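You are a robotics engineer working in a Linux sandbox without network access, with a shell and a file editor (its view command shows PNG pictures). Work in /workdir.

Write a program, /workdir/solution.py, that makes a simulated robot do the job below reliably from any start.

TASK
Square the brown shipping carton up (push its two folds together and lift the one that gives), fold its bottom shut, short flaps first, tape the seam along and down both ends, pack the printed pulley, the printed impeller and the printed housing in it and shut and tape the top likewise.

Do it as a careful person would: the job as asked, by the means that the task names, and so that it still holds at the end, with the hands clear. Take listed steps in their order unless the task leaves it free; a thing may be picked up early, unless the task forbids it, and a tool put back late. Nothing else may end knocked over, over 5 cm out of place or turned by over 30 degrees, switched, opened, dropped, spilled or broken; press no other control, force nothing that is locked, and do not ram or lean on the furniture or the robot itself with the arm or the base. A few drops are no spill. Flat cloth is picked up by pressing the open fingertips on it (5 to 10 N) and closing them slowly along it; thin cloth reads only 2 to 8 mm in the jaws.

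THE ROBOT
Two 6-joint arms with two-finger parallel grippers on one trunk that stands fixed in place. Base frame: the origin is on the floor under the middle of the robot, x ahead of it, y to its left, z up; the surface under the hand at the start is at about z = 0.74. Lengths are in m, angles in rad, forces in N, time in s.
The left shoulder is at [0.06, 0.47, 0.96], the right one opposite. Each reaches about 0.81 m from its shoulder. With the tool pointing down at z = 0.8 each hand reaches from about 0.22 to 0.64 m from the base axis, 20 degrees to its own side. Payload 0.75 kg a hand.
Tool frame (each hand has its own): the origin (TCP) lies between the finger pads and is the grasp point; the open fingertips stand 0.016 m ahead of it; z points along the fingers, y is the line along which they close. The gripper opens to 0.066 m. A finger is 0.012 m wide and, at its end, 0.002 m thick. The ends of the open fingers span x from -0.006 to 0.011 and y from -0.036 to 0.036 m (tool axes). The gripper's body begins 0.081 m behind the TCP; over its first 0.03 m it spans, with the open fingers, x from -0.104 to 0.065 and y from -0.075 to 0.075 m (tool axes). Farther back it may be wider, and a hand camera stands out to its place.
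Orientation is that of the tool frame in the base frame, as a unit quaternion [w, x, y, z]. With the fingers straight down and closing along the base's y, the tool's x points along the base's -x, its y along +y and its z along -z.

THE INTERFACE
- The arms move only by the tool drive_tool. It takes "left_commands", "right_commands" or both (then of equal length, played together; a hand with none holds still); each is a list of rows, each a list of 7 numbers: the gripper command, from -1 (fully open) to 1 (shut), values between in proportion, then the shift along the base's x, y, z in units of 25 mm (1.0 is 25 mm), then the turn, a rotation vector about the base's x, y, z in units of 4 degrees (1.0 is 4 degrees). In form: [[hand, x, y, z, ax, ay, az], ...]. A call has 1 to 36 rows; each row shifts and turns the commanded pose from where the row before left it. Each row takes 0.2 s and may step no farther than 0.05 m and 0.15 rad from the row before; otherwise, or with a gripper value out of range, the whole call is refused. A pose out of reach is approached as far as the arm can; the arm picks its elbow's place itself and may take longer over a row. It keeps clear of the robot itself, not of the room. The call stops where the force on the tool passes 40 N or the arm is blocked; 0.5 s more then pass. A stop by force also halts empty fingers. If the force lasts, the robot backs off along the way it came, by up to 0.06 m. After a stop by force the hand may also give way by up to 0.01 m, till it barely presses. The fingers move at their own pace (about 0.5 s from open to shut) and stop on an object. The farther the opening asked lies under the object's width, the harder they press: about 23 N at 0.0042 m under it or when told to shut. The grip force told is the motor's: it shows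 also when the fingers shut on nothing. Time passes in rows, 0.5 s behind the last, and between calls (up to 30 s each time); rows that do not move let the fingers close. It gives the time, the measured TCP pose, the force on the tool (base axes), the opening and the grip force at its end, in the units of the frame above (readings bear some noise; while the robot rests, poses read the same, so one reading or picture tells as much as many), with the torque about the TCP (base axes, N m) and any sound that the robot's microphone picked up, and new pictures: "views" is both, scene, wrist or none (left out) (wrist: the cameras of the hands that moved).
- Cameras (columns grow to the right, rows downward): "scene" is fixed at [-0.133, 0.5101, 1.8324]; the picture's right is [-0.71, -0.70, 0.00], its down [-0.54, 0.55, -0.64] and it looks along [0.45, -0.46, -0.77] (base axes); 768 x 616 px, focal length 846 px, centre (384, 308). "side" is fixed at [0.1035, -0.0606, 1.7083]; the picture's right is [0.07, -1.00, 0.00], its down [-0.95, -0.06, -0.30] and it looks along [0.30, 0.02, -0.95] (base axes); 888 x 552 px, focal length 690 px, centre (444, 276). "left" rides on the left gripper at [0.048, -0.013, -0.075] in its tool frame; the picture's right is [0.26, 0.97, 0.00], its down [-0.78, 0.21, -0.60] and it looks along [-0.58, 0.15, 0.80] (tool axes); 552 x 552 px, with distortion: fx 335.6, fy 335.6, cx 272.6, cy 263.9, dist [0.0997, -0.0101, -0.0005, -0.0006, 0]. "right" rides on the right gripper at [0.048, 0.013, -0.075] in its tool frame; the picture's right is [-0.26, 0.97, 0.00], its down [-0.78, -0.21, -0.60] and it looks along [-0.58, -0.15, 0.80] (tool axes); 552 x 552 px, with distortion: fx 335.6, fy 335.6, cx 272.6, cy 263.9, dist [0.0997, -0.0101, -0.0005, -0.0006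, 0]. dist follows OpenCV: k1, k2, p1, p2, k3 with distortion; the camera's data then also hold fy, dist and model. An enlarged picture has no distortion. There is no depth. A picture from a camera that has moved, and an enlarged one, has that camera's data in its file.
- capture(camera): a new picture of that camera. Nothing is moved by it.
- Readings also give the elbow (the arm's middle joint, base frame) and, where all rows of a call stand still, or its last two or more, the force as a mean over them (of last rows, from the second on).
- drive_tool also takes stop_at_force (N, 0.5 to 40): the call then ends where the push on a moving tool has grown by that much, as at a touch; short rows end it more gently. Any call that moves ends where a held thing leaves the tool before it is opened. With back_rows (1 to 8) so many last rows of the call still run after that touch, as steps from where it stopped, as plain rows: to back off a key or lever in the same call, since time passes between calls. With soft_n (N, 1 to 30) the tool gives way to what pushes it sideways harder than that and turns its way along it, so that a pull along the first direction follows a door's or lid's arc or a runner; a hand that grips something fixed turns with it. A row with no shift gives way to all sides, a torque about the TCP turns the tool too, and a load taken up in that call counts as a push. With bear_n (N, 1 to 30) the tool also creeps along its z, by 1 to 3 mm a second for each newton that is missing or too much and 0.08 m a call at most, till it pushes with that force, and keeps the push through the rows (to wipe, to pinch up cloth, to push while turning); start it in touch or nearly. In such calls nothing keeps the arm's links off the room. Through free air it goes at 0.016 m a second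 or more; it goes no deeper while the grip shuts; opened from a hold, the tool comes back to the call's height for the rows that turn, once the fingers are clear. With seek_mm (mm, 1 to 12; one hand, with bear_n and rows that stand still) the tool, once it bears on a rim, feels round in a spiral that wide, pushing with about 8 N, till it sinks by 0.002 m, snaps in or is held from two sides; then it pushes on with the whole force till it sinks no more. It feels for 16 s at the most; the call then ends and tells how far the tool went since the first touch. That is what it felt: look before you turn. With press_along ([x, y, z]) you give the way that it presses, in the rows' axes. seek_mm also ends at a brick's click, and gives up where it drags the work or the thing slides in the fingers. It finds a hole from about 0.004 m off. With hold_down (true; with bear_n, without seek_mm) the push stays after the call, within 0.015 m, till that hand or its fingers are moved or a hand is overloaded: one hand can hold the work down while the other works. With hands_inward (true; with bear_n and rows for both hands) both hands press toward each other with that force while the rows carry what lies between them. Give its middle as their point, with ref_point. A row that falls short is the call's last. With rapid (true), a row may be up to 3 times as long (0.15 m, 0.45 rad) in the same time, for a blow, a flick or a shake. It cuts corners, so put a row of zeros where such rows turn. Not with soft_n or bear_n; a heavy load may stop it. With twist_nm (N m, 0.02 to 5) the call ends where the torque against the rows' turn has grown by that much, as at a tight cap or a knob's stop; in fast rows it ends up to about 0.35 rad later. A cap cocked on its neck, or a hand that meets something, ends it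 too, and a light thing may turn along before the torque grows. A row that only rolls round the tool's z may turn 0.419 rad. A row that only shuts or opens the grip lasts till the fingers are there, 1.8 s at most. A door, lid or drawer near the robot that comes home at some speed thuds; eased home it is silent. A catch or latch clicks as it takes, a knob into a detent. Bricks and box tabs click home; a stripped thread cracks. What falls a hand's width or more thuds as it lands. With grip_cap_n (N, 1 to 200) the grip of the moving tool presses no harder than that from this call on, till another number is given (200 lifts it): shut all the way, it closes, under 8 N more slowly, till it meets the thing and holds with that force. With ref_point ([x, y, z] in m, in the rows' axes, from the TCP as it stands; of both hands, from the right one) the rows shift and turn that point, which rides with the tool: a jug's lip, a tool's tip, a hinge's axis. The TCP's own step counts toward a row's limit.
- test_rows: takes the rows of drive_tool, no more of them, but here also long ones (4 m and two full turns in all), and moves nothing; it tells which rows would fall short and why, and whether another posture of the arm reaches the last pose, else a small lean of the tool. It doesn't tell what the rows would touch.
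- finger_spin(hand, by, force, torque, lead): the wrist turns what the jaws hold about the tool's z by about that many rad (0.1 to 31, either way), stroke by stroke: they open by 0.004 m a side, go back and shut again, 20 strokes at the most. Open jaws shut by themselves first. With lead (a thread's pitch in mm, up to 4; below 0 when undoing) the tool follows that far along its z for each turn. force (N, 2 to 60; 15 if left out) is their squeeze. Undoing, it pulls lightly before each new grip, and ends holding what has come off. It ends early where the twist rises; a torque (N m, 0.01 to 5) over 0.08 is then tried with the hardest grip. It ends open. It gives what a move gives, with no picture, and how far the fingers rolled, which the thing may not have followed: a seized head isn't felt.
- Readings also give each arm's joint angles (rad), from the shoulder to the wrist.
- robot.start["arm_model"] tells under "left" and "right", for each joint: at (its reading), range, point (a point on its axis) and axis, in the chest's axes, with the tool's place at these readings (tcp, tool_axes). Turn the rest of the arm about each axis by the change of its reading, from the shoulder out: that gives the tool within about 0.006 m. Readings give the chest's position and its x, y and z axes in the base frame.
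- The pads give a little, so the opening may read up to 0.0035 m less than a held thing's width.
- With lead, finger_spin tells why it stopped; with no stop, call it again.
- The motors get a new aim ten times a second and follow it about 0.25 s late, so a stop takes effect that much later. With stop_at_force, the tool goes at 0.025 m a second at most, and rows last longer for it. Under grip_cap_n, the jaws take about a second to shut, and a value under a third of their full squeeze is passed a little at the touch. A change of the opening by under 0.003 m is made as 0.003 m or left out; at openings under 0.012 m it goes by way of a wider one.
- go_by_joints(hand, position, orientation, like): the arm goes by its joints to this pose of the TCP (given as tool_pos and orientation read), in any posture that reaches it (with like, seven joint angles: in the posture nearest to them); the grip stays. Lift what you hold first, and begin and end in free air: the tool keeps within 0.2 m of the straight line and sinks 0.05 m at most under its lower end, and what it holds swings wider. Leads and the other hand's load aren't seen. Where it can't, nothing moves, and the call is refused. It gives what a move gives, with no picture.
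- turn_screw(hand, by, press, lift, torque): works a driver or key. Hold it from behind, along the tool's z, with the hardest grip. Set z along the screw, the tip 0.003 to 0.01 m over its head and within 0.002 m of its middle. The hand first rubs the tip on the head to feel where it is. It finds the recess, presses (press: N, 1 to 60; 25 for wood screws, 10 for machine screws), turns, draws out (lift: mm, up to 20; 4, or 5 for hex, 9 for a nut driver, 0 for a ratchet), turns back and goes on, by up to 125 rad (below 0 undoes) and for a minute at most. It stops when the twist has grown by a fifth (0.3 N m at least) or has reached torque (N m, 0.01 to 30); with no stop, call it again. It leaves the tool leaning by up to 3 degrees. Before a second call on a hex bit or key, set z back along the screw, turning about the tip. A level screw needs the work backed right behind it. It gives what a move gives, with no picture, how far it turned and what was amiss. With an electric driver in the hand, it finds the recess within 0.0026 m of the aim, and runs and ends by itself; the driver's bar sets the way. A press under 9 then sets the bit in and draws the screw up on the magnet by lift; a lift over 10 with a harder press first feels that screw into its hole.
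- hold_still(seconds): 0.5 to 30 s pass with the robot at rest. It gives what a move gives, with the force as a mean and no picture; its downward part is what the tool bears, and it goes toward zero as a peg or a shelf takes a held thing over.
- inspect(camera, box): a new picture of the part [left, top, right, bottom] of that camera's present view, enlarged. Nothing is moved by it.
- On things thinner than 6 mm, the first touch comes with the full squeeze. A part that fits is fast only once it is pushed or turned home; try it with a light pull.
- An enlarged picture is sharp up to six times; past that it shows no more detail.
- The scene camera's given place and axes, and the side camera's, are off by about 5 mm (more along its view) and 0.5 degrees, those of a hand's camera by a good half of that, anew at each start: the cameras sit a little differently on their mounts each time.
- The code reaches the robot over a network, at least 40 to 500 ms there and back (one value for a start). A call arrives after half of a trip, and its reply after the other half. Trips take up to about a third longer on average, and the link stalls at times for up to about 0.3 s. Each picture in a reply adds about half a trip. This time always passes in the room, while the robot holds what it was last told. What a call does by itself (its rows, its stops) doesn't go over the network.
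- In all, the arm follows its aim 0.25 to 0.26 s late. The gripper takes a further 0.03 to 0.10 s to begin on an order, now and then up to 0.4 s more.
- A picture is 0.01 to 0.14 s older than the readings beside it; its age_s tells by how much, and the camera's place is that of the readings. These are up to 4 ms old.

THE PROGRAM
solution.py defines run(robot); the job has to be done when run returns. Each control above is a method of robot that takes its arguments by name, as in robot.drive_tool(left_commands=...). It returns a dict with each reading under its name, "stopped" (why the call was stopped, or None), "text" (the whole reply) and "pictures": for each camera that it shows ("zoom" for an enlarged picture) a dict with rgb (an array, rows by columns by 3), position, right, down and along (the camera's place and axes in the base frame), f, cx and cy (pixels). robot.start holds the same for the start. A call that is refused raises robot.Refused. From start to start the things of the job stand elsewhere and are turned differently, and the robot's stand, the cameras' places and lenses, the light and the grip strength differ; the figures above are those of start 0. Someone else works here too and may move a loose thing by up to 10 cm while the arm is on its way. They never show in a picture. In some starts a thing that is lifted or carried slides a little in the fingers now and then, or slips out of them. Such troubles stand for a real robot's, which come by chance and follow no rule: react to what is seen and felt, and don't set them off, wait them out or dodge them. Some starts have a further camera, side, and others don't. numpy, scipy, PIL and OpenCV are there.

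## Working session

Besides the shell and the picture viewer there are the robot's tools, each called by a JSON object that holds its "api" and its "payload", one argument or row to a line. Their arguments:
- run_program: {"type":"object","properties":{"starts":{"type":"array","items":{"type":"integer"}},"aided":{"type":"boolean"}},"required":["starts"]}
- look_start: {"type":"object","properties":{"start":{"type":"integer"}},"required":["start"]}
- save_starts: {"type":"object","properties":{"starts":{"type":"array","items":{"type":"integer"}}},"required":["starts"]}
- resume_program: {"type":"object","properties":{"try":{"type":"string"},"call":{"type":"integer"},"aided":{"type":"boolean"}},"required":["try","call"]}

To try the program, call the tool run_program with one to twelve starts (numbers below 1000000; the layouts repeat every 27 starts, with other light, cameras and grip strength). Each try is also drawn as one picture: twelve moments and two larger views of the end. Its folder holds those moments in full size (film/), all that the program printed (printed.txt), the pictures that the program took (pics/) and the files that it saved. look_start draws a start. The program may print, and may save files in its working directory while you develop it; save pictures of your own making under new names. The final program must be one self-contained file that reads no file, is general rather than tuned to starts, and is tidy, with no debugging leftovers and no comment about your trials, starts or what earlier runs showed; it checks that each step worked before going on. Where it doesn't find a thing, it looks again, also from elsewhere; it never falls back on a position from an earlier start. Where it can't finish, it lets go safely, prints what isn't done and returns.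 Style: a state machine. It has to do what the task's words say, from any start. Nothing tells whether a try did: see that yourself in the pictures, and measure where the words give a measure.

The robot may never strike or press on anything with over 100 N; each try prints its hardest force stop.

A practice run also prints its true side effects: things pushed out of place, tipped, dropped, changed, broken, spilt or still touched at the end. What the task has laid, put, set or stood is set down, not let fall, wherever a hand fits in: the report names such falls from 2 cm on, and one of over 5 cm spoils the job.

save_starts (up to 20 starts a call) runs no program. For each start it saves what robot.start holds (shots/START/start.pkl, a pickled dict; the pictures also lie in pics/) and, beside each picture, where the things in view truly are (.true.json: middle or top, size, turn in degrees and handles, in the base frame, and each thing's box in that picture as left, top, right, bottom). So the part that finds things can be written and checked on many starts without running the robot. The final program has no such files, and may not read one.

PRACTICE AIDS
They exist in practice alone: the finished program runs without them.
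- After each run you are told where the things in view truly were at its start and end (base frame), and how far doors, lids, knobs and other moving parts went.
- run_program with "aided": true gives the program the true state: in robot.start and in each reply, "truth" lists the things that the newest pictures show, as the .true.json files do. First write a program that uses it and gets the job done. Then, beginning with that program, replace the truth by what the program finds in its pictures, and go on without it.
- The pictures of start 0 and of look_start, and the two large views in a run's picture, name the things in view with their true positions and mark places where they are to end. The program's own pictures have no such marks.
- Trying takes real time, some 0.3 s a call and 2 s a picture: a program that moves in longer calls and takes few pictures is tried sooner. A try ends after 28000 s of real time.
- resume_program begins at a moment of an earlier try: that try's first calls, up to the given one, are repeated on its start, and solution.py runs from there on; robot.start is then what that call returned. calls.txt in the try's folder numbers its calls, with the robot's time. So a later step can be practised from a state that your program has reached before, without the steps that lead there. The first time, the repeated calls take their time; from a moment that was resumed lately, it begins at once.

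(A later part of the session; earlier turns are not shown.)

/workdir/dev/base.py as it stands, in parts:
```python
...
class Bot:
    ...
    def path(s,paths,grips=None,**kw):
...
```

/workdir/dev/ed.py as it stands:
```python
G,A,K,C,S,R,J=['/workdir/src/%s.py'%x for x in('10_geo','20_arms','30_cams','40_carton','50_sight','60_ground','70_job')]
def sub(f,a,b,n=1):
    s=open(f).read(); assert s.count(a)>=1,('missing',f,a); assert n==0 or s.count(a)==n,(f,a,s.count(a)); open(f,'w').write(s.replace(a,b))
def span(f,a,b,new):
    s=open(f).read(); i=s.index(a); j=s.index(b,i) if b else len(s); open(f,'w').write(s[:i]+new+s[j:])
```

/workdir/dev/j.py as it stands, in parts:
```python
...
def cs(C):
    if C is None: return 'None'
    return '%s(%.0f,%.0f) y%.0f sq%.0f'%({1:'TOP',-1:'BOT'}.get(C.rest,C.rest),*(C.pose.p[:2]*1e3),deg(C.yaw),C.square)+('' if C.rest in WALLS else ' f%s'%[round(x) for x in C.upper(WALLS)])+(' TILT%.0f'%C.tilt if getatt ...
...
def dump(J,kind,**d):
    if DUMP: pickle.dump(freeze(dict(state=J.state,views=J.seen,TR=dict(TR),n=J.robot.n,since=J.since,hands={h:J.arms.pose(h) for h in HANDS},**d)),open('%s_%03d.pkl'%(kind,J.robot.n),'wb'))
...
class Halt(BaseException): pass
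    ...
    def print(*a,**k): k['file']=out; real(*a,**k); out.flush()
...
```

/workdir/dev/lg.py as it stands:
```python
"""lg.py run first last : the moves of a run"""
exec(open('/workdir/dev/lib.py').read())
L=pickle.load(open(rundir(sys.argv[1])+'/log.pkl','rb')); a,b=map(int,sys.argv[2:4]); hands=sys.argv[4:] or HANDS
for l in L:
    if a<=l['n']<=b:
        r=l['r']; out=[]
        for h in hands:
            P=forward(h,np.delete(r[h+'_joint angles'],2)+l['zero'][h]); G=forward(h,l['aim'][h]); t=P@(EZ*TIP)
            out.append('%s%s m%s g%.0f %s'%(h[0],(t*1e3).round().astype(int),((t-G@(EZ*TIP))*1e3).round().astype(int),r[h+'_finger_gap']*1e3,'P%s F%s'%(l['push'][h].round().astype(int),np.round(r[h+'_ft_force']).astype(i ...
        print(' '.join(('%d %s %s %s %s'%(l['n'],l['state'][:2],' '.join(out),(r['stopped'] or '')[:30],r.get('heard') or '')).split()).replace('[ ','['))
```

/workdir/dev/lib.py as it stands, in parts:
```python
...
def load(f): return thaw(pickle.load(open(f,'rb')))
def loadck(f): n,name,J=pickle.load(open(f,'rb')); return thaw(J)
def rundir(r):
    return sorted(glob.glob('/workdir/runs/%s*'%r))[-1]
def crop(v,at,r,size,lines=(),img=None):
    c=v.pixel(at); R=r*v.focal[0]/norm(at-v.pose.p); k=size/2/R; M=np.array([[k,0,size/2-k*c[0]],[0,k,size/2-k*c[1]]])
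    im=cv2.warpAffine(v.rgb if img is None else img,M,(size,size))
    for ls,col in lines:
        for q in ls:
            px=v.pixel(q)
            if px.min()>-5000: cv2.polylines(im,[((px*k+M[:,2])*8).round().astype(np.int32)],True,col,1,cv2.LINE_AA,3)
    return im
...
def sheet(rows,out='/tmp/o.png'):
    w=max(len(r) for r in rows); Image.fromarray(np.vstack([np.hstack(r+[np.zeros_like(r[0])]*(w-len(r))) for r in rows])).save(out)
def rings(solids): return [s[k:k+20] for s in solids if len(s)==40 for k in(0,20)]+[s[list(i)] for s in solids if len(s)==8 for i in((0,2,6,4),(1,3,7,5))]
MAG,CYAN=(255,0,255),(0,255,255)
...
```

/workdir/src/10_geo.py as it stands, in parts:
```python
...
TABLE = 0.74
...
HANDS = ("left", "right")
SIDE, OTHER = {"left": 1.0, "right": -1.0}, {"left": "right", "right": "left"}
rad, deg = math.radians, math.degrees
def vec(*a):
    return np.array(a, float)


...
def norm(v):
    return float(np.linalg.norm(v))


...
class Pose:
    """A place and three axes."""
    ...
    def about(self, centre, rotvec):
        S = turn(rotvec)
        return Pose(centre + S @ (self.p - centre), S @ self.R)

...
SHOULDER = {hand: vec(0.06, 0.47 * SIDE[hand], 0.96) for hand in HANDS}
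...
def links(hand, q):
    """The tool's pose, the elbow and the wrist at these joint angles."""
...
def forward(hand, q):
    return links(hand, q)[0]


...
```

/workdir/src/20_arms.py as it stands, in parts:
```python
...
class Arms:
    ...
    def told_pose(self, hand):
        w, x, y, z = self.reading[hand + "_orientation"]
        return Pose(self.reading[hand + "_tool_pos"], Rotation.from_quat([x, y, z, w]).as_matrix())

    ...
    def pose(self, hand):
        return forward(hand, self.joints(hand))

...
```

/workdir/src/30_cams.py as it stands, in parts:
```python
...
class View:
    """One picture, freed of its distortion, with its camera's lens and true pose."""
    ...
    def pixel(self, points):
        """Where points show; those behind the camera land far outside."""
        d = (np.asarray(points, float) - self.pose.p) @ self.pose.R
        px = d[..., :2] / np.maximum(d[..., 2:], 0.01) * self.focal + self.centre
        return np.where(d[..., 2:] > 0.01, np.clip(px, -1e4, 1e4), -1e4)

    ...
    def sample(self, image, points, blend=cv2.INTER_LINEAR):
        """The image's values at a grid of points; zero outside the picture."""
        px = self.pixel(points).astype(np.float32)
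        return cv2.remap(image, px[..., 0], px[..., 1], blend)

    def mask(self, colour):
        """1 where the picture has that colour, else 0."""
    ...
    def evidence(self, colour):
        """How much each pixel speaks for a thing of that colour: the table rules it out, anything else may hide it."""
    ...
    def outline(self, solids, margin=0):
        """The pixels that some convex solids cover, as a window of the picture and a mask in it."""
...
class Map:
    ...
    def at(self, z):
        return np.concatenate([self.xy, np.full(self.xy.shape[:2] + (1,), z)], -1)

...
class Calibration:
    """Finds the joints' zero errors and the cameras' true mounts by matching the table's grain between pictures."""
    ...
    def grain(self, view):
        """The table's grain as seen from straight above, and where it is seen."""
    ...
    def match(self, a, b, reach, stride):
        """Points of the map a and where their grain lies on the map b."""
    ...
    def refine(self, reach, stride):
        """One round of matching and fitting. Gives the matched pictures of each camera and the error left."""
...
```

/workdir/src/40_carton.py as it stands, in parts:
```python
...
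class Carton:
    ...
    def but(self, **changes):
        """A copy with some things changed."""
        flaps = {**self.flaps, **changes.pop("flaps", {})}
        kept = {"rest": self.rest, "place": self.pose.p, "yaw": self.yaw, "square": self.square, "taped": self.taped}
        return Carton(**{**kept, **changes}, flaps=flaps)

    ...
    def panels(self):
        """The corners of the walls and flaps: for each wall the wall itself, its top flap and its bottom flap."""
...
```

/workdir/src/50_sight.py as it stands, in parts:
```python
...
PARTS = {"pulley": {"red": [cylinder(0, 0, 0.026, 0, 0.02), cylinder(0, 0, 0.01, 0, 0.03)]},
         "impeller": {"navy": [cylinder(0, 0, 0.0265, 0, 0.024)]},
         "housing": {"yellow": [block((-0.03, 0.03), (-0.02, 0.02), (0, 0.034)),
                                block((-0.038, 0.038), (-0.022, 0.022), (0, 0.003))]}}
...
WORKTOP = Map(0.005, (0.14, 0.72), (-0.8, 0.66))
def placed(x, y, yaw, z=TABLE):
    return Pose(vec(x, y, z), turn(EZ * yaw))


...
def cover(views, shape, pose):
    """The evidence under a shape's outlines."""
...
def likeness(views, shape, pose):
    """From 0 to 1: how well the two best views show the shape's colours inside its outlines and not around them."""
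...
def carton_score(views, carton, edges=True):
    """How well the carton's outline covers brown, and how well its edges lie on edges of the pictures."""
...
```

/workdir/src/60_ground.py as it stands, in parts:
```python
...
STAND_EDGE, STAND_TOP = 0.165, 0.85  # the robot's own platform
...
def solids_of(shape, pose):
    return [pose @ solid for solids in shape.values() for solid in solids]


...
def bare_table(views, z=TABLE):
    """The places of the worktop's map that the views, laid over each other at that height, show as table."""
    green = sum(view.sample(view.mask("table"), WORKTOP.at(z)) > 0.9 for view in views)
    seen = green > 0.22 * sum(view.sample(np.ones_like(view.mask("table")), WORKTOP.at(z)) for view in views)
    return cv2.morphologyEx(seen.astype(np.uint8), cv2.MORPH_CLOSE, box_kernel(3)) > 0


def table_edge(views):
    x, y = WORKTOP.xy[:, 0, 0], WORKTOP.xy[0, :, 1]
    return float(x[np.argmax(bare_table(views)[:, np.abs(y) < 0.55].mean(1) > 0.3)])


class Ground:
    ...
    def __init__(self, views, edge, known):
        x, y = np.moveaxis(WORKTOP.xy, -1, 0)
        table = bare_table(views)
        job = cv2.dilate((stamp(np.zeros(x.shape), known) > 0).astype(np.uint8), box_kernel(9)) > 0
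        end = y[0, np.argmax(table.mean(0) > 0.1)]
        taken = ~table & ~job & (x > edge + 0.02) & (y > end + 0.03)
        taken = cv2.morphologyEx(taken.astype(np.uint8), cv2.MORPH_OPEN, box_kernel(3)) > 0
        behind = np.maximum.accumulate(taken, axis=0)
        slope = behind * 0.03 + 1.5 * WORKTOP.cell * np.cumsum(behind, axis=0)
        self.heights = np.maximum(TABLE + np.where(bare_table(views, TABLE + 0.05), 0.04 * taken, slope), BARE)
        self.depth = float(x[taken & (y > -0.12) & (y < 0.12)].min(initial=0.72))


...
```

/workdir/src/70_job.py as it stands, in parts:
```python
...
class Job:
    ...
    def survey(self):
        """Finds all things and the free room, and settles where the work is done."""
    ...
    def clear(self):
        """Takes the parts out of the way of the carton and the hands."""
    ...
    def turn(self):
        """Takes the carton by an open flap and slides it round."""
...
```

```bash
cd /workdir; cat > dev/cal.py <<'P'
exec(open('/workdir/dev/lib.py').read())
def pic(f):
    p=json.load(open(f)); p['rgb']=np.array(Image.open(glob.glob(f[:-5]+'.[pj][np]g')[0]).convert('RGB')); return p
def calviews(run,attempt=0):
    d=rundir(run); L=[l for l in pickle.load(open(d+'/log.pkl','rb'))]; J=loadck(sorted(glob.glob(d+'/ck_*survey.pkl'))[0]); A=J.arms; A.zero={h:np.zeros(6) for h in HANDS}
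    fs=[f for f in sorted(glob.glob(d+'/pics/*[tfed].json')) if not os.path.basename(f).startswith('000') and 'true' not in f]
    views=[]; k=0; got=[]
    for f in fs:
        name=f[:-5].split('_')[-1]; p=pic(f)
        if name in HANDS:
            def off(l): A.reading=l['r']; return norm(A.told_pose(name)@vec(.048,-.013*SIDE[name],-.075)-p['position'])
            A.reading=min((l for l in L if l['state']=='calibrate'),key=off)['r']
        views.append(View(name,p,A))
        if name=='side':
            if k==attempt: return views,J
            views=[]; k+=1
if __name__=='__main__':
  for run in sys.argv[1:]:
    for attempt in range(2 if loadck(sorted(glob.glob(rundir(run)+'/ck_*survey.pkl'))[0]).visits['calibrate',0]>1 else 1):
        views,J=calviews(run,attempt); c=Calibration(views); out=[]
        for reach,stride in ((48,24),(24,24),(8,22),(4,22)):
            m,e=c.refine(reach,stride); out.append('%s %.2f'%(list(m.values()),e*1e3))
        print(run,attempt,len(views),' | '.join(out)); print('    ',*[np.degrees(c.zero[h]).round(1) for h in HANDS],*[(c.errors[n]*[1e3,1e3,1e3,57,57,57]).round(1) for n in('scene','side')])
P
export OMP_NUM_THREADS=1; python dev/cal.py 067_start136 067_start159 067_start141 067_start138 | cut -c1-250
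```

```text
067_start136 0 14 [6, 6, 1, 1] 1.09 | [6, 6, 1, 1] 0.97 | [6, 6, 1, 1] 1.01 | [6, 6, 1, 1] 1.01
     [-1.5 -0.3  0.6  3.9 -1.5  1.8] [-0.8  0.3 -0.5  3.9 -1.5 -0.7] [ 9.8 -4.1 18.5 -0.2 -0.4 -0.4] [ 6.3 11.8 12.7  0.1  0.1 -0.5]
067_start136 1 14 [6, 6, 1, 1] 1.23 | [6, 6, 1, 1] 1.01 | [6, 6, 1, 1] 0.98 | [6, 6, 1, 1] 0.98
     [-1.8 -0.2  0.3  3.9 -1.4  2. ] [-0.9  0.5 -0.7  3.8 -1.6 -0.7] [ 10.4 -10.1  11.   -0.4  -0.3  -0.4] [11.2 18.2  6.1  0.4 -0.1 -0.5]
067_start159 0 14 [6, 6, 1, 1] 1.06 | [6, 6, 1, 1] 1.02 | [6, 6, 1, 1] 1.00 | [6, 6, 1, 1] 1.03
     [ 0.7  0.3 -0.  -0.9 -1.1  3.4] [ 0.6  0.4 -0.4 -3.1  1.7 -0.1] [-4.5  2.   0.3  0.2  0.2  0.4] [-3.3 -5.4  6.  -0.1  0.6  0.4]
067_start159 1 14 [6, 6, 1, 1] 0.95 | [6, 6, 1, 1] 0.78 | [6, 6, 1, 1] 0.82 | [6, 6, 1, 1] 0.84
     [ 0.7  0.5 -0.1 -0.9 -1.1  3.4] [ 0.7  0.4 -0.5 -3.1  1.9 -0.1] [-4.  -0.8  0.2  0.1  0.2  0.4] [-0.5 -0.1  7.7  0.2  0.4  0.3]
067_start141 0 14 [6, 6, 1, 1] 0.80 | [6, 6, 1, 1] 0.81 | [6, 6, 1, 1] 0.78 | [6, 6, 1, 1] 0.80
     [ 0.3 -0.2 -0.3 -0.8 -1.6  1.4] [-0.9 -0.6  0.1 -0.2  0.2 -0.9] [-15.8 -10.   -8.5  -0.3   0.6   0.2] [  0.1  16.  -15.4   1.2   0.5   0.9]
067_start138 0 14 [6, 6, 1, 1] 0.77 | [6, 6, 1, 1] 0.73 | [6, 6, 1, 1] 0.62 | [6, 6, 1, 1] 0.60
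     [-0.2 -0.1 -0.   0.5  0.7  1. ] [ 0.3  0.2 -0.4 -2.   1.4 -1.7] [ -4.4   3.3 -12.6  -0.1  -0.1  -0.2] [ 4.7  6.5 -9.1  0.1  0.2  0.4]
```

```bash
cd /workdir; cat > dev/ties.py <<'P'
exec(open('/workdir/dev/cal.py').read().split("if __name__")[0])
for run in sys.argv[1:]:
    views,J=calviews(run,0); c=Calibration(views); c.run()
    maps=[c.grain(v) for v in views]; ties=[]
    for i,a in enumerate(views):
        for j,b in enumerate(views[:i]):
            p=c.match(maps[i],maps[j],5,22)
            if p is not None: ties.append((i,a.pixel(p[:,0]),j,b.pixel(p[:,1])))
    V=[dict(name=v.name,told=(v.told.p,v.told.R),joints=v.joints,mount=(v.mount.p,v.mount.R) if v.name in HANDS else None,focal=v.focal,centre=v.centre,pose=(v.pose.p,v.pose.R)) for v in views]
    pickle.dump((V,ties,c.values,c.names),open('/tmp/ties_%s.pkl'%run,'wb')); print(run,len(ties),sum(len(t[1]) for t in ties))
P
export OMP_NUM_THREADS=1; (python dev/ties.py 067_start136 067_start159 067_start141 067_start138 067_start142 067_start157 &  python dev/ties.py 064_start114 064_start117 064_start121 064_start125 064_start130 064_start132; wait)
```

```text
067_start136 84 1625
067_start159 80 1606
067_start141 84 1727
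067_start138 64 1115
067_start142 77 1453
067_start157 82 1728
064_start114 84 1719
064_start117 79 1541
064_start121 85 1691
064_start125 77 1529
064_start130 84 1716
064_start132 80 1675
```

```bash
cd /workdir; cat > dev/cm.py <<'P'
exec(open('/workdir/dev/lib.py').read())
def grav(hand,q):
    def work(q):
        tool,elbow,wrist=links(hand,q); return 6*(tool@vec(0,0,-.11))[2]+4*wrist[2]+8*elbow[2]
    w=work(q); return vec(*((work(q+s)-w)/1e-5 for s in np.eye(6)*1e-5))
def fitmodel(run,kind,verbose=False):
    V,ties,v0,names=pickle.load(open('/tmp/ties_%s.pkl'%run,'rb'))
    owner=np.concatenate([np.full(len(t[1]),t[k]) for k in(0,2) for t in ties]); px=np.concatenate([t[k] for k in(1,3) for t in ties])
    N={i:(px[owner==i]-V[i]['centre'])/V[i]['focal'] for i in set(owner)}
    T=[grav(v['name'],v['joints'][v['name']]) if v['name'] in HANDS else None for v in V]
    prev={h:None for h in HANDS}; D=[]
    for v in V:
        h=v['name']
        if h in HANDS: D.append(np.zeros(6) if prev[h] is None else np.sign(v['joints'][h]-prev[h])); prev[h]=v['joints'][h]
        else: D.append(None)
    S={}
    for h in HANDS:
        S['z',h]=vec(.02,.01,.01,.05,.04,.05); S['m',h]=vec(*[.003]*3,*[.005]*3)
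        if 'flex' in kind: S['f',h]=vec(1e-4,.002,.004,.02,.02,1e-4)
        if 'play' in kind: S['b',h]=vec(1e-5,1e-5,1e-5,.005,.005,1e-5)
        if 'dir' in kind: S['d',h]=np.ones(6)*.004
        if 'scale' in kind: S['s',h]=np.ones(6)*.005
        if 'base' in kind: S['B',h]=vec(*[.003]*3,*[.005]*3)
    for n in('scene','side'): S['m',n]=vec(*[.006]*3,*[.009]*3)
    if 'lens' in kind:
        for n in names: S['l',n]=vec(.01,.005,.005,.01)
    if 'table' in kind: S['t']=vec(.004,.003,.003)
    if 'free' in kind:
        for i in range(len(V)): S['v',i]=vec(*[.003]*3,*[.006]*3)
    sp=np.concatenate(list(S.values())); cut=np.cumsum([len(s) for s in S.values()])[:-1]
    def poses(x):
        P=dict(zip(S,np.split(x,cut))); out=[]
        for i,v in enumerate(V):
            h=v['name']; base=Pose(*v['told'])
            if h in HANDS:
                q=v['joints'][h]; q=q+P['z',h]+P.get(('f',h),0)*T[i]+P.get(('b',h),0)*np.tanh(T[i]/.05)+P.get(('d',h),0)*D[i]+P.get(('s',h),0)*(q-np.radians([30,0,100,0,80,0]))
                base=forward(h,q)@Pose(*v['mount'])
                if ('B',h) in P: base=base.about(SHOULDER[h],P['B',h][3:])+P['B',h][:3]
            for k in(('m',h),('v',i)):
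                if k in P: base=base@Pose(P[k][:3],turn(P[k][3:]))
            out.append(base)
        return P,out
    def res(x):
        P,C=poses(x); pts=np.zeros((len(owner),2)); t=P.get('t',np.zeros(3))
        for i,n in N.items():
            l=P.get(('l',V[i]['name']))
            if l is not None: n=n*(1+l[0]+l[3]*(n**2).sum(1,keepdims=True))+l[1:3]
            d=np.column_stack([n,np.ones(len(n))])@C[i].R.T; nr=vec(t[1],t[2],1)
            pts[owner==i]=C[i].p[:2]+d[:,:2]*(((vec(.45,0,TABLE+t[0])-C[i].p)@nr)/(d@nr))[:,None]
        a,b=np.split(pts,2); return np.concatenate([(a-b).ravel()/SIG,x/sp])
    x=np.zeros(len(sp)); f=least_squares(res,x,x_scale=sp,max_nfev=8); f=least_squares(res,f.x,x_scale=sp,loss='soft_l1',max_nfev=12)
    P,C=poses(f.x); return np.median(np.abs(f.fun[:-len(sp)]))*SIG*1e3,P,C,V
SIG=.001
RUNS='067_start136 067_start159 067_start141 067_start138 067_start142 067_start157 064_start114 064_start117 064_start121 064_start125 064_start130 064_start132'.split()
if __name__=='__main__':
  for kind in sys.argv[1:]:
    print('%-22s'%kind,*['%.2f'%fitmodel(r,kind)[0] for r in RUNS[:6]],flush=True)
P
export OMP_NUM_THREADS=1; time (python dev/cm.py none flex play dir scale & python dev/cm.py free lens table base; wait)
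```

```text
none                   1.03 1.04 0.81 0.58 1.03 0.64
flex                   0.66 0.65 0.51 0.57 0.74 0.57
play                   0.77 0.69 0.62 0.58 0.83 0.63
free                   0.49 0.49 0.40 0.41 0.52 0.46
dir                    0.69 0.70 0.62 0.52 0.80 0.58
scale                  0.71 0.68 0.58 0.54 0.77 0.58
lens                   0.91 0.98 0.68 0.58 0.89 0.60
table                  0.89 0.83 0.61 0.56 0.71 0.63
base                   0.78 0.71 0.52 0.56 0.71 0.59
real	0m27.911s
user	0m46.326s
sys	0m0.128s
```

```bash
cd /workdir; cat > /tmp/t.py <<'P'
exec(open('/workdir/dev/cm.py').read().split("if __name__")[0])
kind=sys.argv[1]; print(kind)
for r in RUNS:
    e,P,C,V=fitmodel(r,kind)
    print(r[-3:],'%.2f'%e,*[k[0]+str((P[k]*1e3).round().astype(int)[1:5]) for k in P if k[0] in 'fbd'],*[(P['m',n]*[1e3,1e3,1e3,573,573,573]).round().astype(int) for n in('scene','side')],P.get('t',''))
P
export OMP_NUM_THREADS=1; python /tmp/t.py flex > /tmp/a & python /tmp/t.py flex+play+dir > /tmp/b; wait; cat /tmp/a /tmp/b | sed 's/  */ /g; s/\[ /[/g'; python dev/cm.py flex+play flex+dir flex+lens flex+table flex+base free+lens
```

```text
flex
136 0.66 f[0 -6 9 10] f[-1 -4 -2 -17] [8 -3 9 -2 -1 -3] [0 9 6 -1 3 -3] 
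159 0.65 f[0 -4 12 7] f[-1 -3 -2 -8] [-12 2 -13 2 6 5] [6 -5 -1 1 3 8] 
141 0.51 f[0 -18 -23 -16] f[0 -11 -8 0] [-3 -5 4 -2 2 0] [-4 0 -5 2 4 6] 
138 0.57 f[1 -2 3 -1] f[-1 1 5 18] [-2 3 -16 -2 -2 -2] [2 8 -12 2 4 4] 
142 0.74 f[0 -23 -20 13] f[1 -2 -11 -7] [17 -1 -2 5 -7 -6] [0 3 4 -1 -3 -12] 
157 0.57 f[-1 -6 0 10] f[-1 7 1 4] [-4 0 -13 2 1 0] [-3 2 -9 -1 1 2] 
114 0.57 f[-1 -17 -17 9] f[0 -4 -6 -9] [-16 0 4 -1 6 4] [5 -4 0 1 1 5] 
117 0.63 f[0 17 5 -15] f[0 9 6 3] [1 -2 -4 3 -3 -1] [-4 -1 -6 1 2 -2] 
121 0.65 f[1 -3 5 4] f[-3 -4 3 18] [-3 1 -15 -2 -1 2] [-1 10 -3 1 1 8] 
125 0.62 f[1 6 8 15] f[-1 3 0 5] [10 -3 -18 -2 -3 -4] [3 0 -10 -1 -1 -5] 
130 0.63 f[0 4 -4 -23] f[1 2 -2 1] [6 -6 -4 -1 -1 -6] [5 6 -9 3 -5 0] 
132 0.57 f[1 9 11 5] f[-1 4 -3 -3] [-5 5 -11 -3 5 10] [1 -9 -4 0 4 5] 
flex+play+dir
136 0.60 f[1 -6 3 1] b[0 0 3 2] d[-1 -4 -3 -1] f[0 -2 -7 -35] b[0 0 2 10] d[-5 -9 1 -1] [5 -6 9 -3 0 -2] [4 10 7 0 2 -3] 
159 0.54 f[1 9 29 -89] b[0 0 -7 2] d[9 14 3 -1] f[-2 -1 -1 58] b[0 0 3 -10] d[0 6 1 2] [-10 0 -18 1 7 5] [2 -5 -3 2 4 8] 
141 0.43 f[-1 -11 -3 -3] b[0 0 -9 1] d[-2 -5 -1 0] f[1 1 8 -34] b[0 0 -6 1] d[7 4 2 1] [-1 -5 4 -1 1 -1] [-3 0 -7 1 4 6] 
138 0.48 f[-1 -3 -6 -4] b[0 0 2 -1] d[0 3 1 0] f[-1 0 25 -20] b[0 0 -12 5] d[-2 -4 -1 -1] [-2 4 -13 -2 -2 -2] [6 9 -9 1 2 4] 
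142 0.60 f[0 -33 -35 13] b[0 0 1 1] d[-4 -7 -1 -3] f[-1 0 0 -35] b[0 0 -5 10] d[0 -4 2 2] [17 -3 0 4 -10 -7] [0 9 7 1 -2 -15] 
157 0.50 f[0 5 25 -105] b[0 0 -13 -2] d[9 19 5 -1] f[-1 10 -7 16] b[0 0 2 0] d[-5 -5 0 -1] [-4 0 -13 2 2 3] [-2 3 -9 -1 1 4] 
114 0.49 f[0 -19 -20 42] b[0 0 -1 1] d[-5 -12 -3 -2] f[0 1 -7 -33] b[0 0 -1 5] d[1 -2 0 -1] [-13 -3 7 -2 6 3] [3 -2 3 1 1 4] 
117 0.56 f[1 18 10 -97] b[0 0 -2 0] d[10 15 2 0] f[0 1 6 14] b[0 0 -2 1] d[-3 -4 -1 0] [-3 -4 1 3 -1 0] [-2 -3 -4 0 2 0] 
121 0.59 f[1 -5 17 22] b[0 0 -5 -3] d[0 2 1 1] f[-3 -2 -1 80] b[0 0 2 -13] d[0 5 -1 -1] [-2 2 -16 -2 -1 2] [0 10 -6 1 0 8] 
125 0.54 f[1 11 22 1] b[0 0 -7 -1] d[1 1 1 -1] f[0 8 -4 29] b[0 0 1 -1] d[-2 -5 -1 -1] [9 -1 -18 -1 -3 -3] [2 -2 -10 -1 0 -4] 
130 0.53 f[0 6 14 -106] b[0 0 -8 0] d[10 17 5 1] f[0 10 7 18] b[0 0 -1 -5] d[6 9 1 2] [4 -6 -3 0 0 -4] [4 4 -11 2 -3 2] 
132 0.45 f[1 10 8 -6] b[0 0 2 -3] d[5 9 2 1] f[-2 2 -6 93] b[0 0 4 -11] d[-5 3 0 1] [-2 4 -13 -3 4 10] [-3 -8 -6 1 5 4] 
flex+play              0.66 0.65 0.51 0.55 0.71 0.56
flex+dir               0.61 0.56 0.44 0.50 0.61 0.52
flex+lens              0.64 0.64 0.50 0.55 0.68 0.55
flex+table             0.63 0.64 0.47 0.51 0.64 0.55
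flex+base              0.62 0.58 0.44 0.51 0.62 0.53
free+lens              0.48 0.48 0.40 0.41 0.51 0.45
```

```bash
cd /workdir; cat dev/sv.py; cat > /tmp/t.py <<'P'
exec(open('/workdir/dev/lib.py').read())
rows=[]
for f in ('067_start136/cfit_237','067_start141/cfind_186'):
    d=load('runs/%s.pkl'%f); C,T=d['result'],d['true']
    rows.append([crop(v,T.pose.p,.19,380,[(C.panels(),MAG)]) for v in d['views']])
    print(f,[v.name for v in d['views']],carton_score(d['views'],C),[cs(a) for a in (d['args'][0] if isinstance(d['args'][0],list) else [d['args'][0]])])
sheet(rows)
P
python /tmp/t.py
```

```text
"""sv.py size dump... : result (magenta) and truth (cyan) over each view of carton dumps"""
exec(open('/workdir/dev/lib.py').read())
rows=[]; size=int(sys.argv[1])
for f in sys.argv[2:]:
    d=load(glob.glob('/workdir/runs/'+f+'*')[0]); C,T=d['result'],d['true']; print(f,cs(C),'|',cs(T),[v.name for v in d['views']])
    rows.append([crop(v,(T or C).pose.p,.24,size,[(c.panels(),col) for c,col in((T,CYAN),(C,MAG)) if c]) for v in d['views']][:4])
sheet(rows)
067_start136/cfit_237 ['right', 'scene', 'side'] 86686.35556737476 ['BOT(371,-49) y-1 sq90 f[90, 90, 90, 90]']
067_start141/cfind_186 ['left', 'right', 'scene', 'side'] 145259.05616799078 ['BOT(390,0) y90 sq81 f[0, 0, 0, 0]', 'front(395,-45) y88 sq81']
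```

View /tmp/o.png

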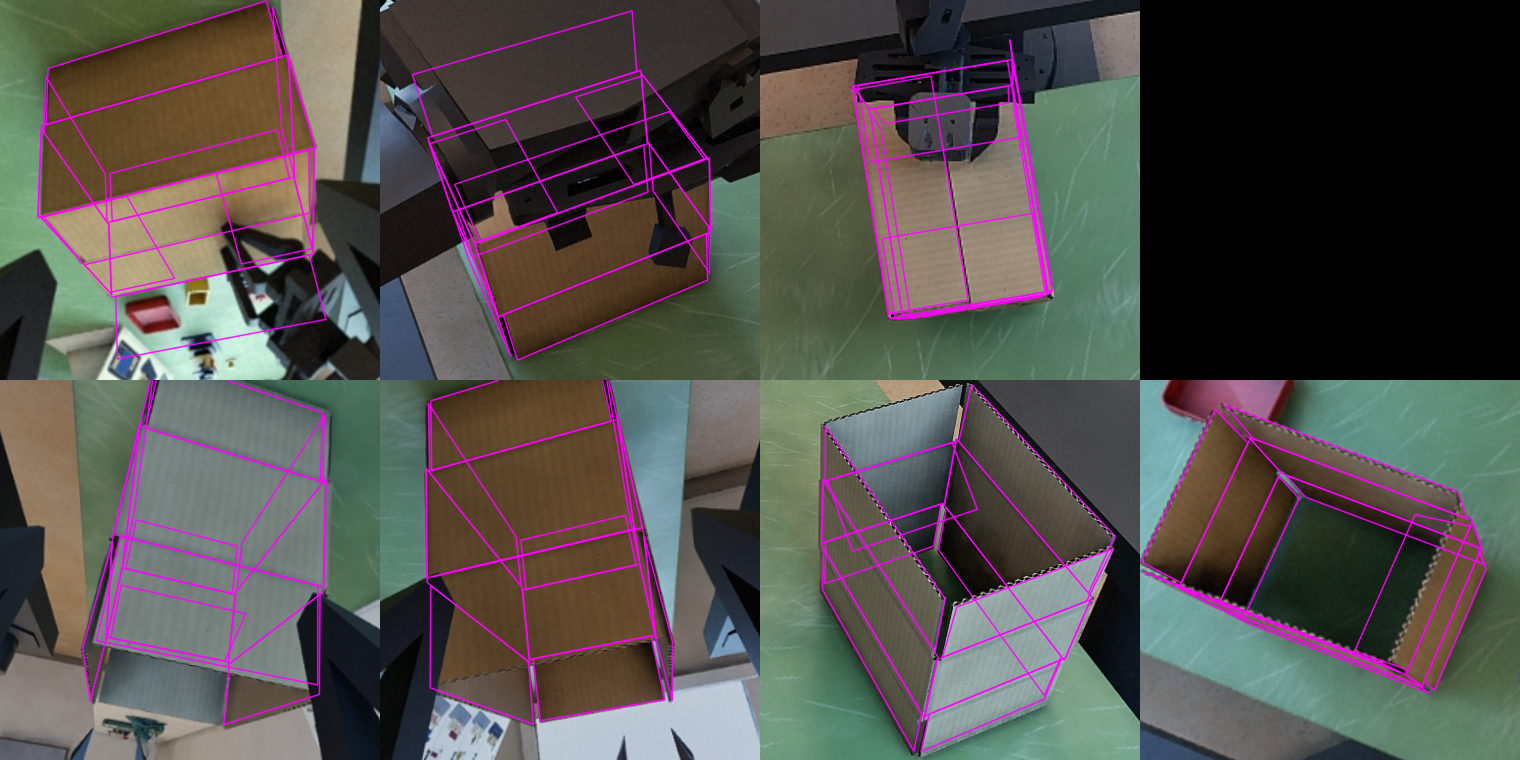

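```bash
cd /workdir; cat dev/ev.py; ls runs/0{50,64,67}*/c{find,fit,follow,flat}*.pkl | wc -l; du -sh runs; cat > /tmp/t.py <<'P'
exec(open('/workdir/dev/lib.py').read())
rows=[]
def cls(v):
    im=v.rgb.copy()//2; im[v.mask('brown')>0]+=np.array([127,60,0],np.uint8); im[(v.mask('table')>0)&(v.mask('brown')==0)]+=np.array([0,127,0],np.uint8); return im
for f,k in (('067_start136/cfit_237',0),('067_start141/cfind_186',0),('067_start141/cfind_186',3)):
    d=load('runs/%s.pkl'%f); v=d['views'][k]; rows.append([cv2.resize(v.rgb,(400,400)),cv2.resize(cls(v),(400,400))])
    hsv=cv2.cvtColor(cv2.GaussianBlur(v.rgb.astype(np.float32),(0,0),2),cv2.COLOR_RGB2HSV)
    if k==0: print(*[' '.join('%3d/%.2f/%3d'%tuple(hsv[y,x]) for x in range(60,552,70)) for y in range(60,552,80)],sep='\n'); print()
sheet(list(map(list,zip(*rows))))
P
python /tmp/t.py
```

```text
"""ev.py kind runglob... : refit dumped carton views"""
exec(open('/workdir/dev/lib.py').read())
import time
kind=sys.argv[1]; fn=dict(find=find_carton,fit=lambda *a:fit_carton(*a)[1],follow=follow_carton,flat=find_flat_carton)[kind]
def prep(f):
    d=load(f); ck=loadck(sorted(glob.glob(os.path.dirname(f)+'/ck_*.pkl'))[-1])
    for v in d['views']:
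        if not hasattr(v,'robot'):
            v.edge=ck.ground.edge; v.robot=[s for h in HANDS for s in arm_solids(h,v.joints[h]+ck.arms.zero[h],.066)]
    for a in d['args']:
        for c in (a if isinstance(a,list) else [a]):
            if isinstance(c,Carton) and not hasattr(c,'taped'): c.taped=()
    return d
if __name__=='__main__':
  E=[]
  for g in sys.argv[2:]:
    for f in sorted(glob.glob('/workdir/runs/%s*/c%s_*.pkl'%(g,kind))):
        d=prep(f); T=d['true']
        if T is None: continue
        C=fn(d['views'],*d['args']); e=[cdiff(c,T)*1e3 if c else 99 for c in(d['result'],C)]; E.append(e)
        if max(e)>14: print(f[14:],'was %.0f now %.0f'%tuple(e),cs(C),'|',cs(T),flush=True)
  print(len(E),np.median(E,0),np.mean(np.array(E)>20,0))
438
6.0G	runs
107/0.32/151 106/0.30/130  77/0.44/ 80  34/0.63/ 88  41/0.20/122 185/0.13/ 35 206/0.24/ 94   0/0.00/  0
109/0.32/155 126/0.29/157  35/0.60/ 94  34/0.59/104  34/0.57/116 204/0.33/138 206/0.31/127   0/0.00/  0
 57/0.12/165 121/0.28/162  41/0.30/173  42/0.29/174 195/0.26/ 38 172/0.09/ 50 195/0.18/ 44   0/0.00/  0
198/0.12/ 37  52/0.31/ 10  88/0.11/119 154/0.15/234 174/0.20/102  58/0.11/ 41  16/0.26/  7   0/0.00/  0
125/0.06/227 206/0.28/ 78 101/0.07/192  86/0.07/254  97/0.08/251  93/0.08/253 189/0.10/  9   0/0.00/  0
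 50/0.22/ 13 129/0.07/241  68/0.09/184  87/0.08/234  98/0.08/250  96/0.08/248  94/0.09/249   0/0.00/  0
  0/0.00/  0 120/0.07/  0  62/0.09/  0  61/0.10/  1  99/0.08/  0  95/0.08/  0   0/0.00/  0   0/0.00/  0

223/0.16/ 35  29/0.34/141 120/0.16/127 160/0.10/129 169/0.12/107 149/0.34/110 141/0.34/ 79   0/0.00/  0
269/0.05/ 61  30/0.34/148  98/0.24/108 160/0.09/128 158/0.09/130 147/0.34/103 141/0.32/114   0/0.00/  0
211/0.43/ 37 211/0.34/ 42 145/0.06/ 78 160/0.09/126 159/0.08/125 124/0.27/111 208/0.10/186   0/0.00/  0
213/0.65/ 46  22/0.11/136 192/0.13/ 78 184/0.11/112  91/0.05/112 220/0.47/ 20 206/0.46/ 56   0/0.00/  0
 24/0.06/129 226/0.11/112   7/0.03/123  33/0.14/154  23/0.07/156 222/0.22/ 32 214/0.10/133   0/0.00/  0
214/0.48/ 47 217/0.55/ 21 218/0.16/ 86  32/0.14/168  21/0.05/163 236/0.07/ 38 212/0.58/ 40   0/0.00/  0
  0/0.00/  0 227/0.11/  0 222/0.15/  0  32/0.12/  1  25/0.06/  0 263/0.01/  0   0/0.00/  0   0/0.00/  0
```

View /tmp/o.png

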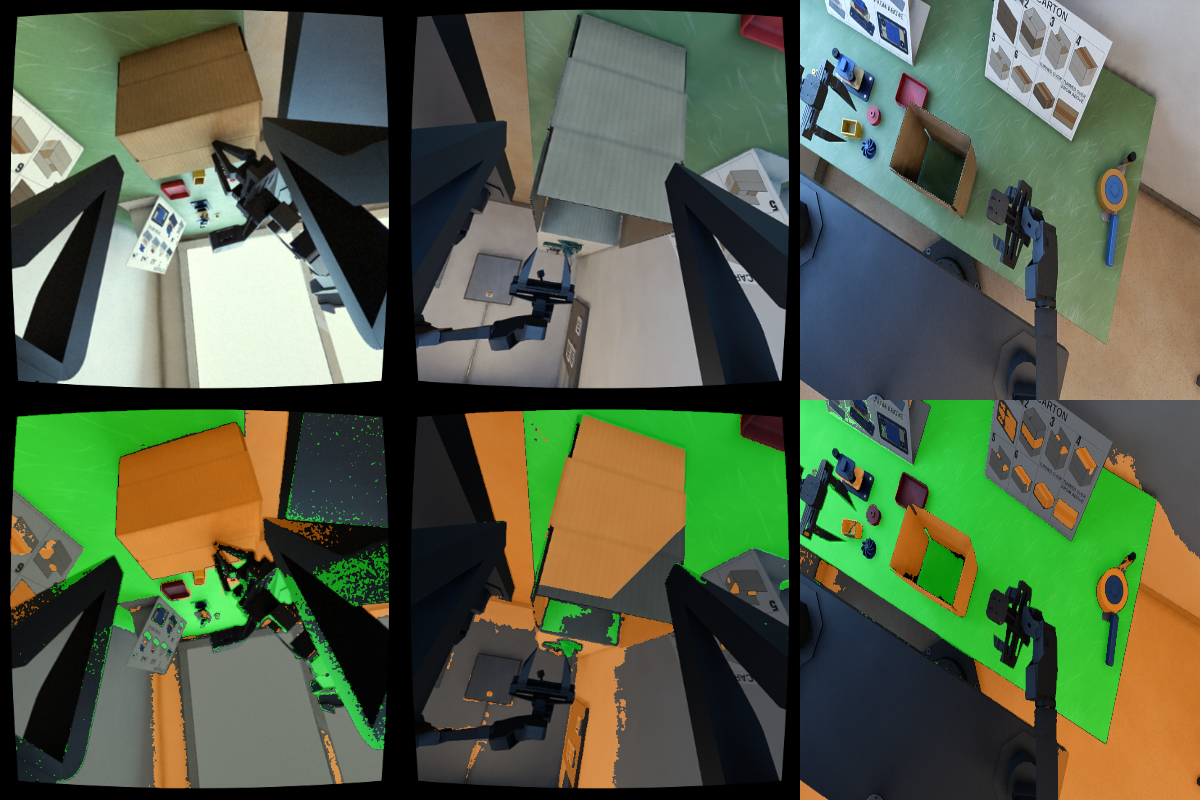

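```bash
cd /workdir; cat > /tmp/t.py <<'P'
exec(open('/workdir/dev/lib.py').read())
d=load('runs/067_start136/cfit_237.pkl'); C=d['result']
for a in (2,30,53,70,90):
    c=C.but(flaps={('front',-1):a}); print(a,*['%s %.0f+%.0f'%(v.name,carton_score([v],c,False),carton_score([v],c)-carton_score([v],c,False)) for v in d['views']])
rows=[[]]
for v in d['views']:
    e=v.evidence('brown'); im=np.stack([np.clip(e,0,1)*255,np.clip(-e,0,1)*255,255*(1-v.clear())],-1).astype(np.uint8)
    rows[0].append(crop(v,C.pose.p,.22,420,[(C.panels(),(255,255,255))],im))
sheet(rows)
P
python /tmp/t.py
```

```text
2 right 28881+5699 scene 38897+1317 side 9080+2812
30 right 29797+5946 scene 34598+1317 side 10092+2502
53 right 30175+6117 scene 29994+1317 side 10722+2595
70 right 30395+5688 scene 30011+1317 side 10989+2814
90 right 30432+5925 scene 29975+1317 side 11086+3137
```

View /tmp/o.png

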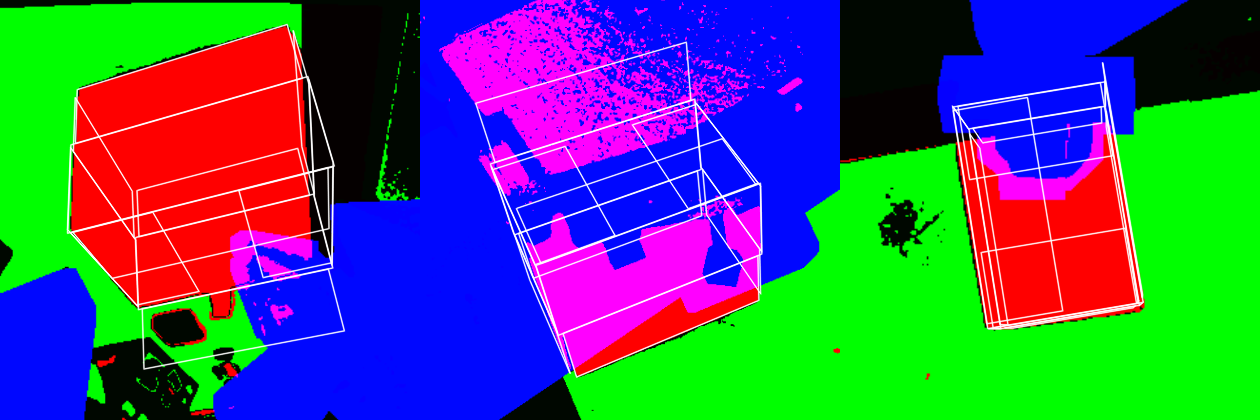

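```bash
cd /workdir; grep -v "pulley\|impeller\|housing" runs/067_start142/log.txt | cut -c1-170 | head -16;  F=1 python dev/lg.py 067_start142 100 116 | cut -c1-200; python - <<'P'
exec(open('/workdir/dev/lib.py').read())
for run in('067_start142','067_start157'):
    L=pickle.load(open(rundir(run)+'/log.pkl','rb'))
    for l in L:
        if any('out of reach' in k for k in l['r']):
            print(run,l['n'],l['line'],{k:v for k,v in l['r'].items() if 'reach' in k},np.degrees(l['aim']['right']).round(),np.degrees(l['zero']['right']).round(1),np.degrees(l['r']['right_joint angles']).round()); break
P
```

```text
>calibrate #0 t=0
>survey #11 t=33
    gun #31 (array([ 455., -511.]), 18.4) | true ([0.439, -0.512, 0.769], 19.0, 0)
    flat #31 front(366,-253) y431 sq2 | true front(355,-254) y70 sq2 d12 
    find #36 front(366,-253) y431 sq2 | true front(355,-254) y70 sq2 d13 
>clear #36 t=74
    find #101 front(366,-253) y431 sq2 | true front(355,-254) y70 sq2 d12 
>lay #101 t=144
lay: right hand out of reach, approached as far as the arm can
    find #124 front(267,-217) y69 sq2 | true front(255,-217) y69 sq2 d13 
>lay #124 t=173
    follow #127 front(264,-217) y70 sq2 | true front(255,-217) y69 sq2 d12 
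lay: right hand out of reach, approached as far as the arm can
    find #143 front(267,-217) y69 sq2 | true front(255,-217) y69 sq2 d13 
>lay #143 t=198
    follow #146 front(265,-217) y70 sq2 | true front(255,-217) y69 sq2 d13 
102 la l[266 470 1070] m[2 0 -2] g66 P[0 0 0] F[-1 0 4] r[365 -254 815] m[-1 0 -3] g66 P[0 0 0] F[1 1 3]
105 la l[266 470 1070] m[2 0 -2] g66 P[0 0 0] F[0 -1 4] r[364 -255 769] m[-1 -1 -4] g66 P[0 0 0] F[3 1 3]
106 la l[266 470 1069] m[1 0 -3] g66 P[0 0 0] F[0 0 3] r[365 -254 757] m[-1 -1 -1] g66 P[0 0 0] F[-1 0 9]
107 la l[266 470 1069] m[1 0 -3] g66 P[0 0 0] F[0 0 3] r[364 -255 756] m[-1 -1 -2] g66 P[0 0 -10] F[-2 -3 16]
108 la l[266 470 1069] m[1 0 -3] g66 P[0 0 0] F[0 0 2] r[365 -254 757] m[-1 -1 0] g66 P[0 0 -10] F[-6 -4 21]
109 la l[265 470 1068] m[1 0 -3] g66 P[0 0 0] F[-1 -1 1] r[260 -215 756] m[299 -115 0] g66 P[0 0 -10] F[8 5 3]
110 la l[265 470 1068] m[1 0 -3] g66 P[0 0 0] F[-1 0 2] r[259 -215 756] m[-1 -1 0] g66 P[0 0 0] F[8 4 2]
111 la l[265 470 1068] m[1 0 -3] g66 P[0 0 0] F[-1 0 1] r[259 -215 756] m[-1 0 0] g66 P[0 0 0] F[7 5 2]
112 la l[259 470 1096] m[2 0 -1] g66 P[0 0 0] F[-3 -2 -6] r[259 -215 756] m[-1 0 0] g66 P[0 0 0] F[6 5 3]
113 la l[259 470 1097] m[2 0 -1] g66 P[0 0 0] F[-4 -1 -6] r[259 -215 756] m[-1 0 0] g66 P[0 0 0] F[7 3 3]
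114 la l[259 471 1098] m[1 0 1] g66 P[0 0 0] F[2 1 2] r[259 -215 756] m[-1 0 0] g66 P[0 0 0] F[6 4 3]
115 la l[259 471 1099] m[1 0 1] g66 P[0 0 0] F[3 1 1] r[256 -215 756] m[-4 0 0] g66 P[0 0 0] F[4 4 -4]
116 la l[259 471 1099] m[1 0 1] g66 P[0 0 0] F[3 1 2] r[256 -214 756] m[-4 0 0] g66 P[0 0 0] F[5 4 -3]
067_start142 109 [203, 88, 1507] {'right hand out of reach, approached as far as the arm can': "row 10 (row 10: the arm would meet the robot's body; short by 0.003 m and 0.0 rad)"} [110.  29. 110. -13.  46. 120.] [ 0.4 -0.3 -0.2 -0.3 -2.1 -0.3] [ 57.  18.   0. 131. -19.  29.  75.]
067_start157 131 [203, 88, 1507] {'right hand out of reach, approached as far as the arm can': "row 3 (row 3: the arm would meet the robot's body; short by 0.007 m and 0.0 rad)"} [117.  37. 105. -36.  62. 141.] [ 0.9  0.2 -0.1 -3.3  0.2  1.4] [  58.   18.    0.  150. -101.   32.  160.]
```

```bash
cd /workdir; cat > /tmp/t.py <<'P'
exec(open('/workdir/dev/lib.py').read())
rows=[]
for run in sorted(glob.glob('runs/06[47]*')):
    J=loadck(sorted(glob.glob(run+'/ck_*_choose.pkl'))[0]); print(run[-3:],'edge %.3f depth %.3f middle %.3f shelf %.3f'%(J.edge,J.ground.depth,J.middle,J.shelf))
    if run[-3:] in('142','157','141'):
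        d=load(glob.glob(run+'/cflat*')[0]); v=d['views'][1]; o=v.sample(v.rgb,WORKTOP.at(TABLE)); h=np.clip((J.ground.heights-TABLE)*1500,0,255).astype(np.uint8); h=np.stack([h,h,h],-1); h[(J.ground.heights>TABLE)&(h[...,0]<70),0]=255
        b=(bare_table(d['views'])*255).astype(np.uint8)
        rows.append([cv2.resize(x[::-1,::-1],None,fx=1.7,fy=1.7,interpolation=0) for x in(o,h,np.stack([b]*3,-1))])
sheet(rows)
P
python /tmp/t.py
```

```text
114 edge 0.250 depth 0.720 middle 0.395 shelf 0.340
117 edge 0.190 depth 0.620 middle 0.395 shelf 0.340
121 edge 0.140 depth 0.160 middle 0.375 shelf 0.340
125 edge 0.285 depth 0.710 middle 0.395 shelf 0.340
130 edge 0.140 depth 0.160 middle 0.375 shelf 0.340
132 edge 0.290 depth 0.720 middle 0.395 shelf 0.340
136 edge 0.250 depth 0.700 middle 0.395 shelf 0.340
138 edge 0.240 depth 0.590 middle 0.395 shelf 0.340
141 edge 0.250 depth 0.720 middle 0.395 shelf 0.340
142 edge 0.140 depth 0.160 middle 0.375 shelf 0.340
157 edge 0.140 depth 0.160 middle 0.375 shelf 0.340
159 edge 0.285 depth 0.720 middle 0.395 shelf 0.340
```

View /tmp/o.png

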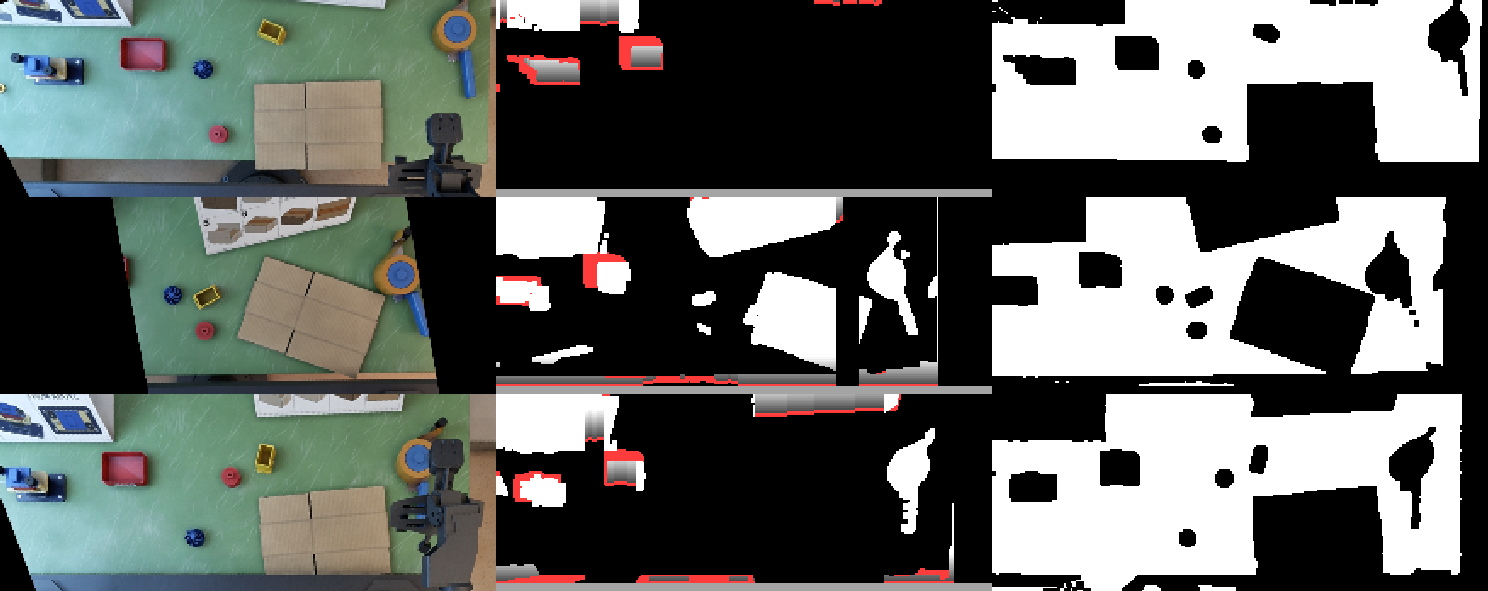

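```bash
cd /workdir; python - <<'P'
exec(open('/workdir/dev/ed.py').read())
sub(R,'''    return float(x[np.argmax(bare_table(views)[:, np.abs(y) < 0.55].mean(1) > 0.3)])''','''    gap = bare_table(views)[:, np.abs(y) < 0.55].mean(1) < 0.3
    return float(x[gap & (x < 0.35)].max(initial=STAND_EDGE)) + WORKTOP.cell''')
sub(R,'(x > edge + 0.02) & (y > end + 0.03)','(x > max(edge, 0.25) + 0.03) & (y > end + 0.03)')
P
cat > /tmp/t.py <<'P'
exec(open('/workdir/dev/lib.py').read())
rows=[]
for f in ('pimpeller_387','pimpeller_436','phousing_241'):
    d=load('runs/067_start159/%s.pkl'%f); name=f[1:-4]; t=d['TR'][name]['centre']; P=placed(*t[:2],rad(d['TR'][name]['yaw'])); row=[]
    for v in d['views'][:4]:
        row.append(crop(v,vec(*t),.07,260,[(rings(solids_of(PARTS[name],P)),MAG)]))
        hsv=cv2.cvtColor(cv2.GaussianBlur(v.rgb.astype(np.float32),(0,0),1.5),cv2.COLOR_RGB2HSV); w,m=v.outline(solids_of(PARTS[name],P))
        if m.sum()>5: print(f,v.name,m.sum(),np.percentile(hsv[w][m>0],[20,50,80],axis=0).T.round(2).tolist(),round(cover([v],PARTS[name],P)),round(likeness([v],PARTS[name],P),2))
    rows.append(row)
sheet(rows)
P
python /tmp/t.py | sed 's/\(\.[0-9][0-9]\)[0-9]*/\1/g'
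```

```text
Traceback (most recent call last):
  File "/tmp/t.py", line 4, in <module>
    d=load('runs/067_start159/%s.pkl'%f); name=f[1:-4]; t=d['TR'][name]['centre']; P=placed(*t[:2],rad(d['TR'][name]['yaw'])); row=[]
  File "<string>", line 6, in load
FileNotFoundError: [Errno 2] No such file or directory: 'runs/067_start159/pimpeller_387.pkl'
```

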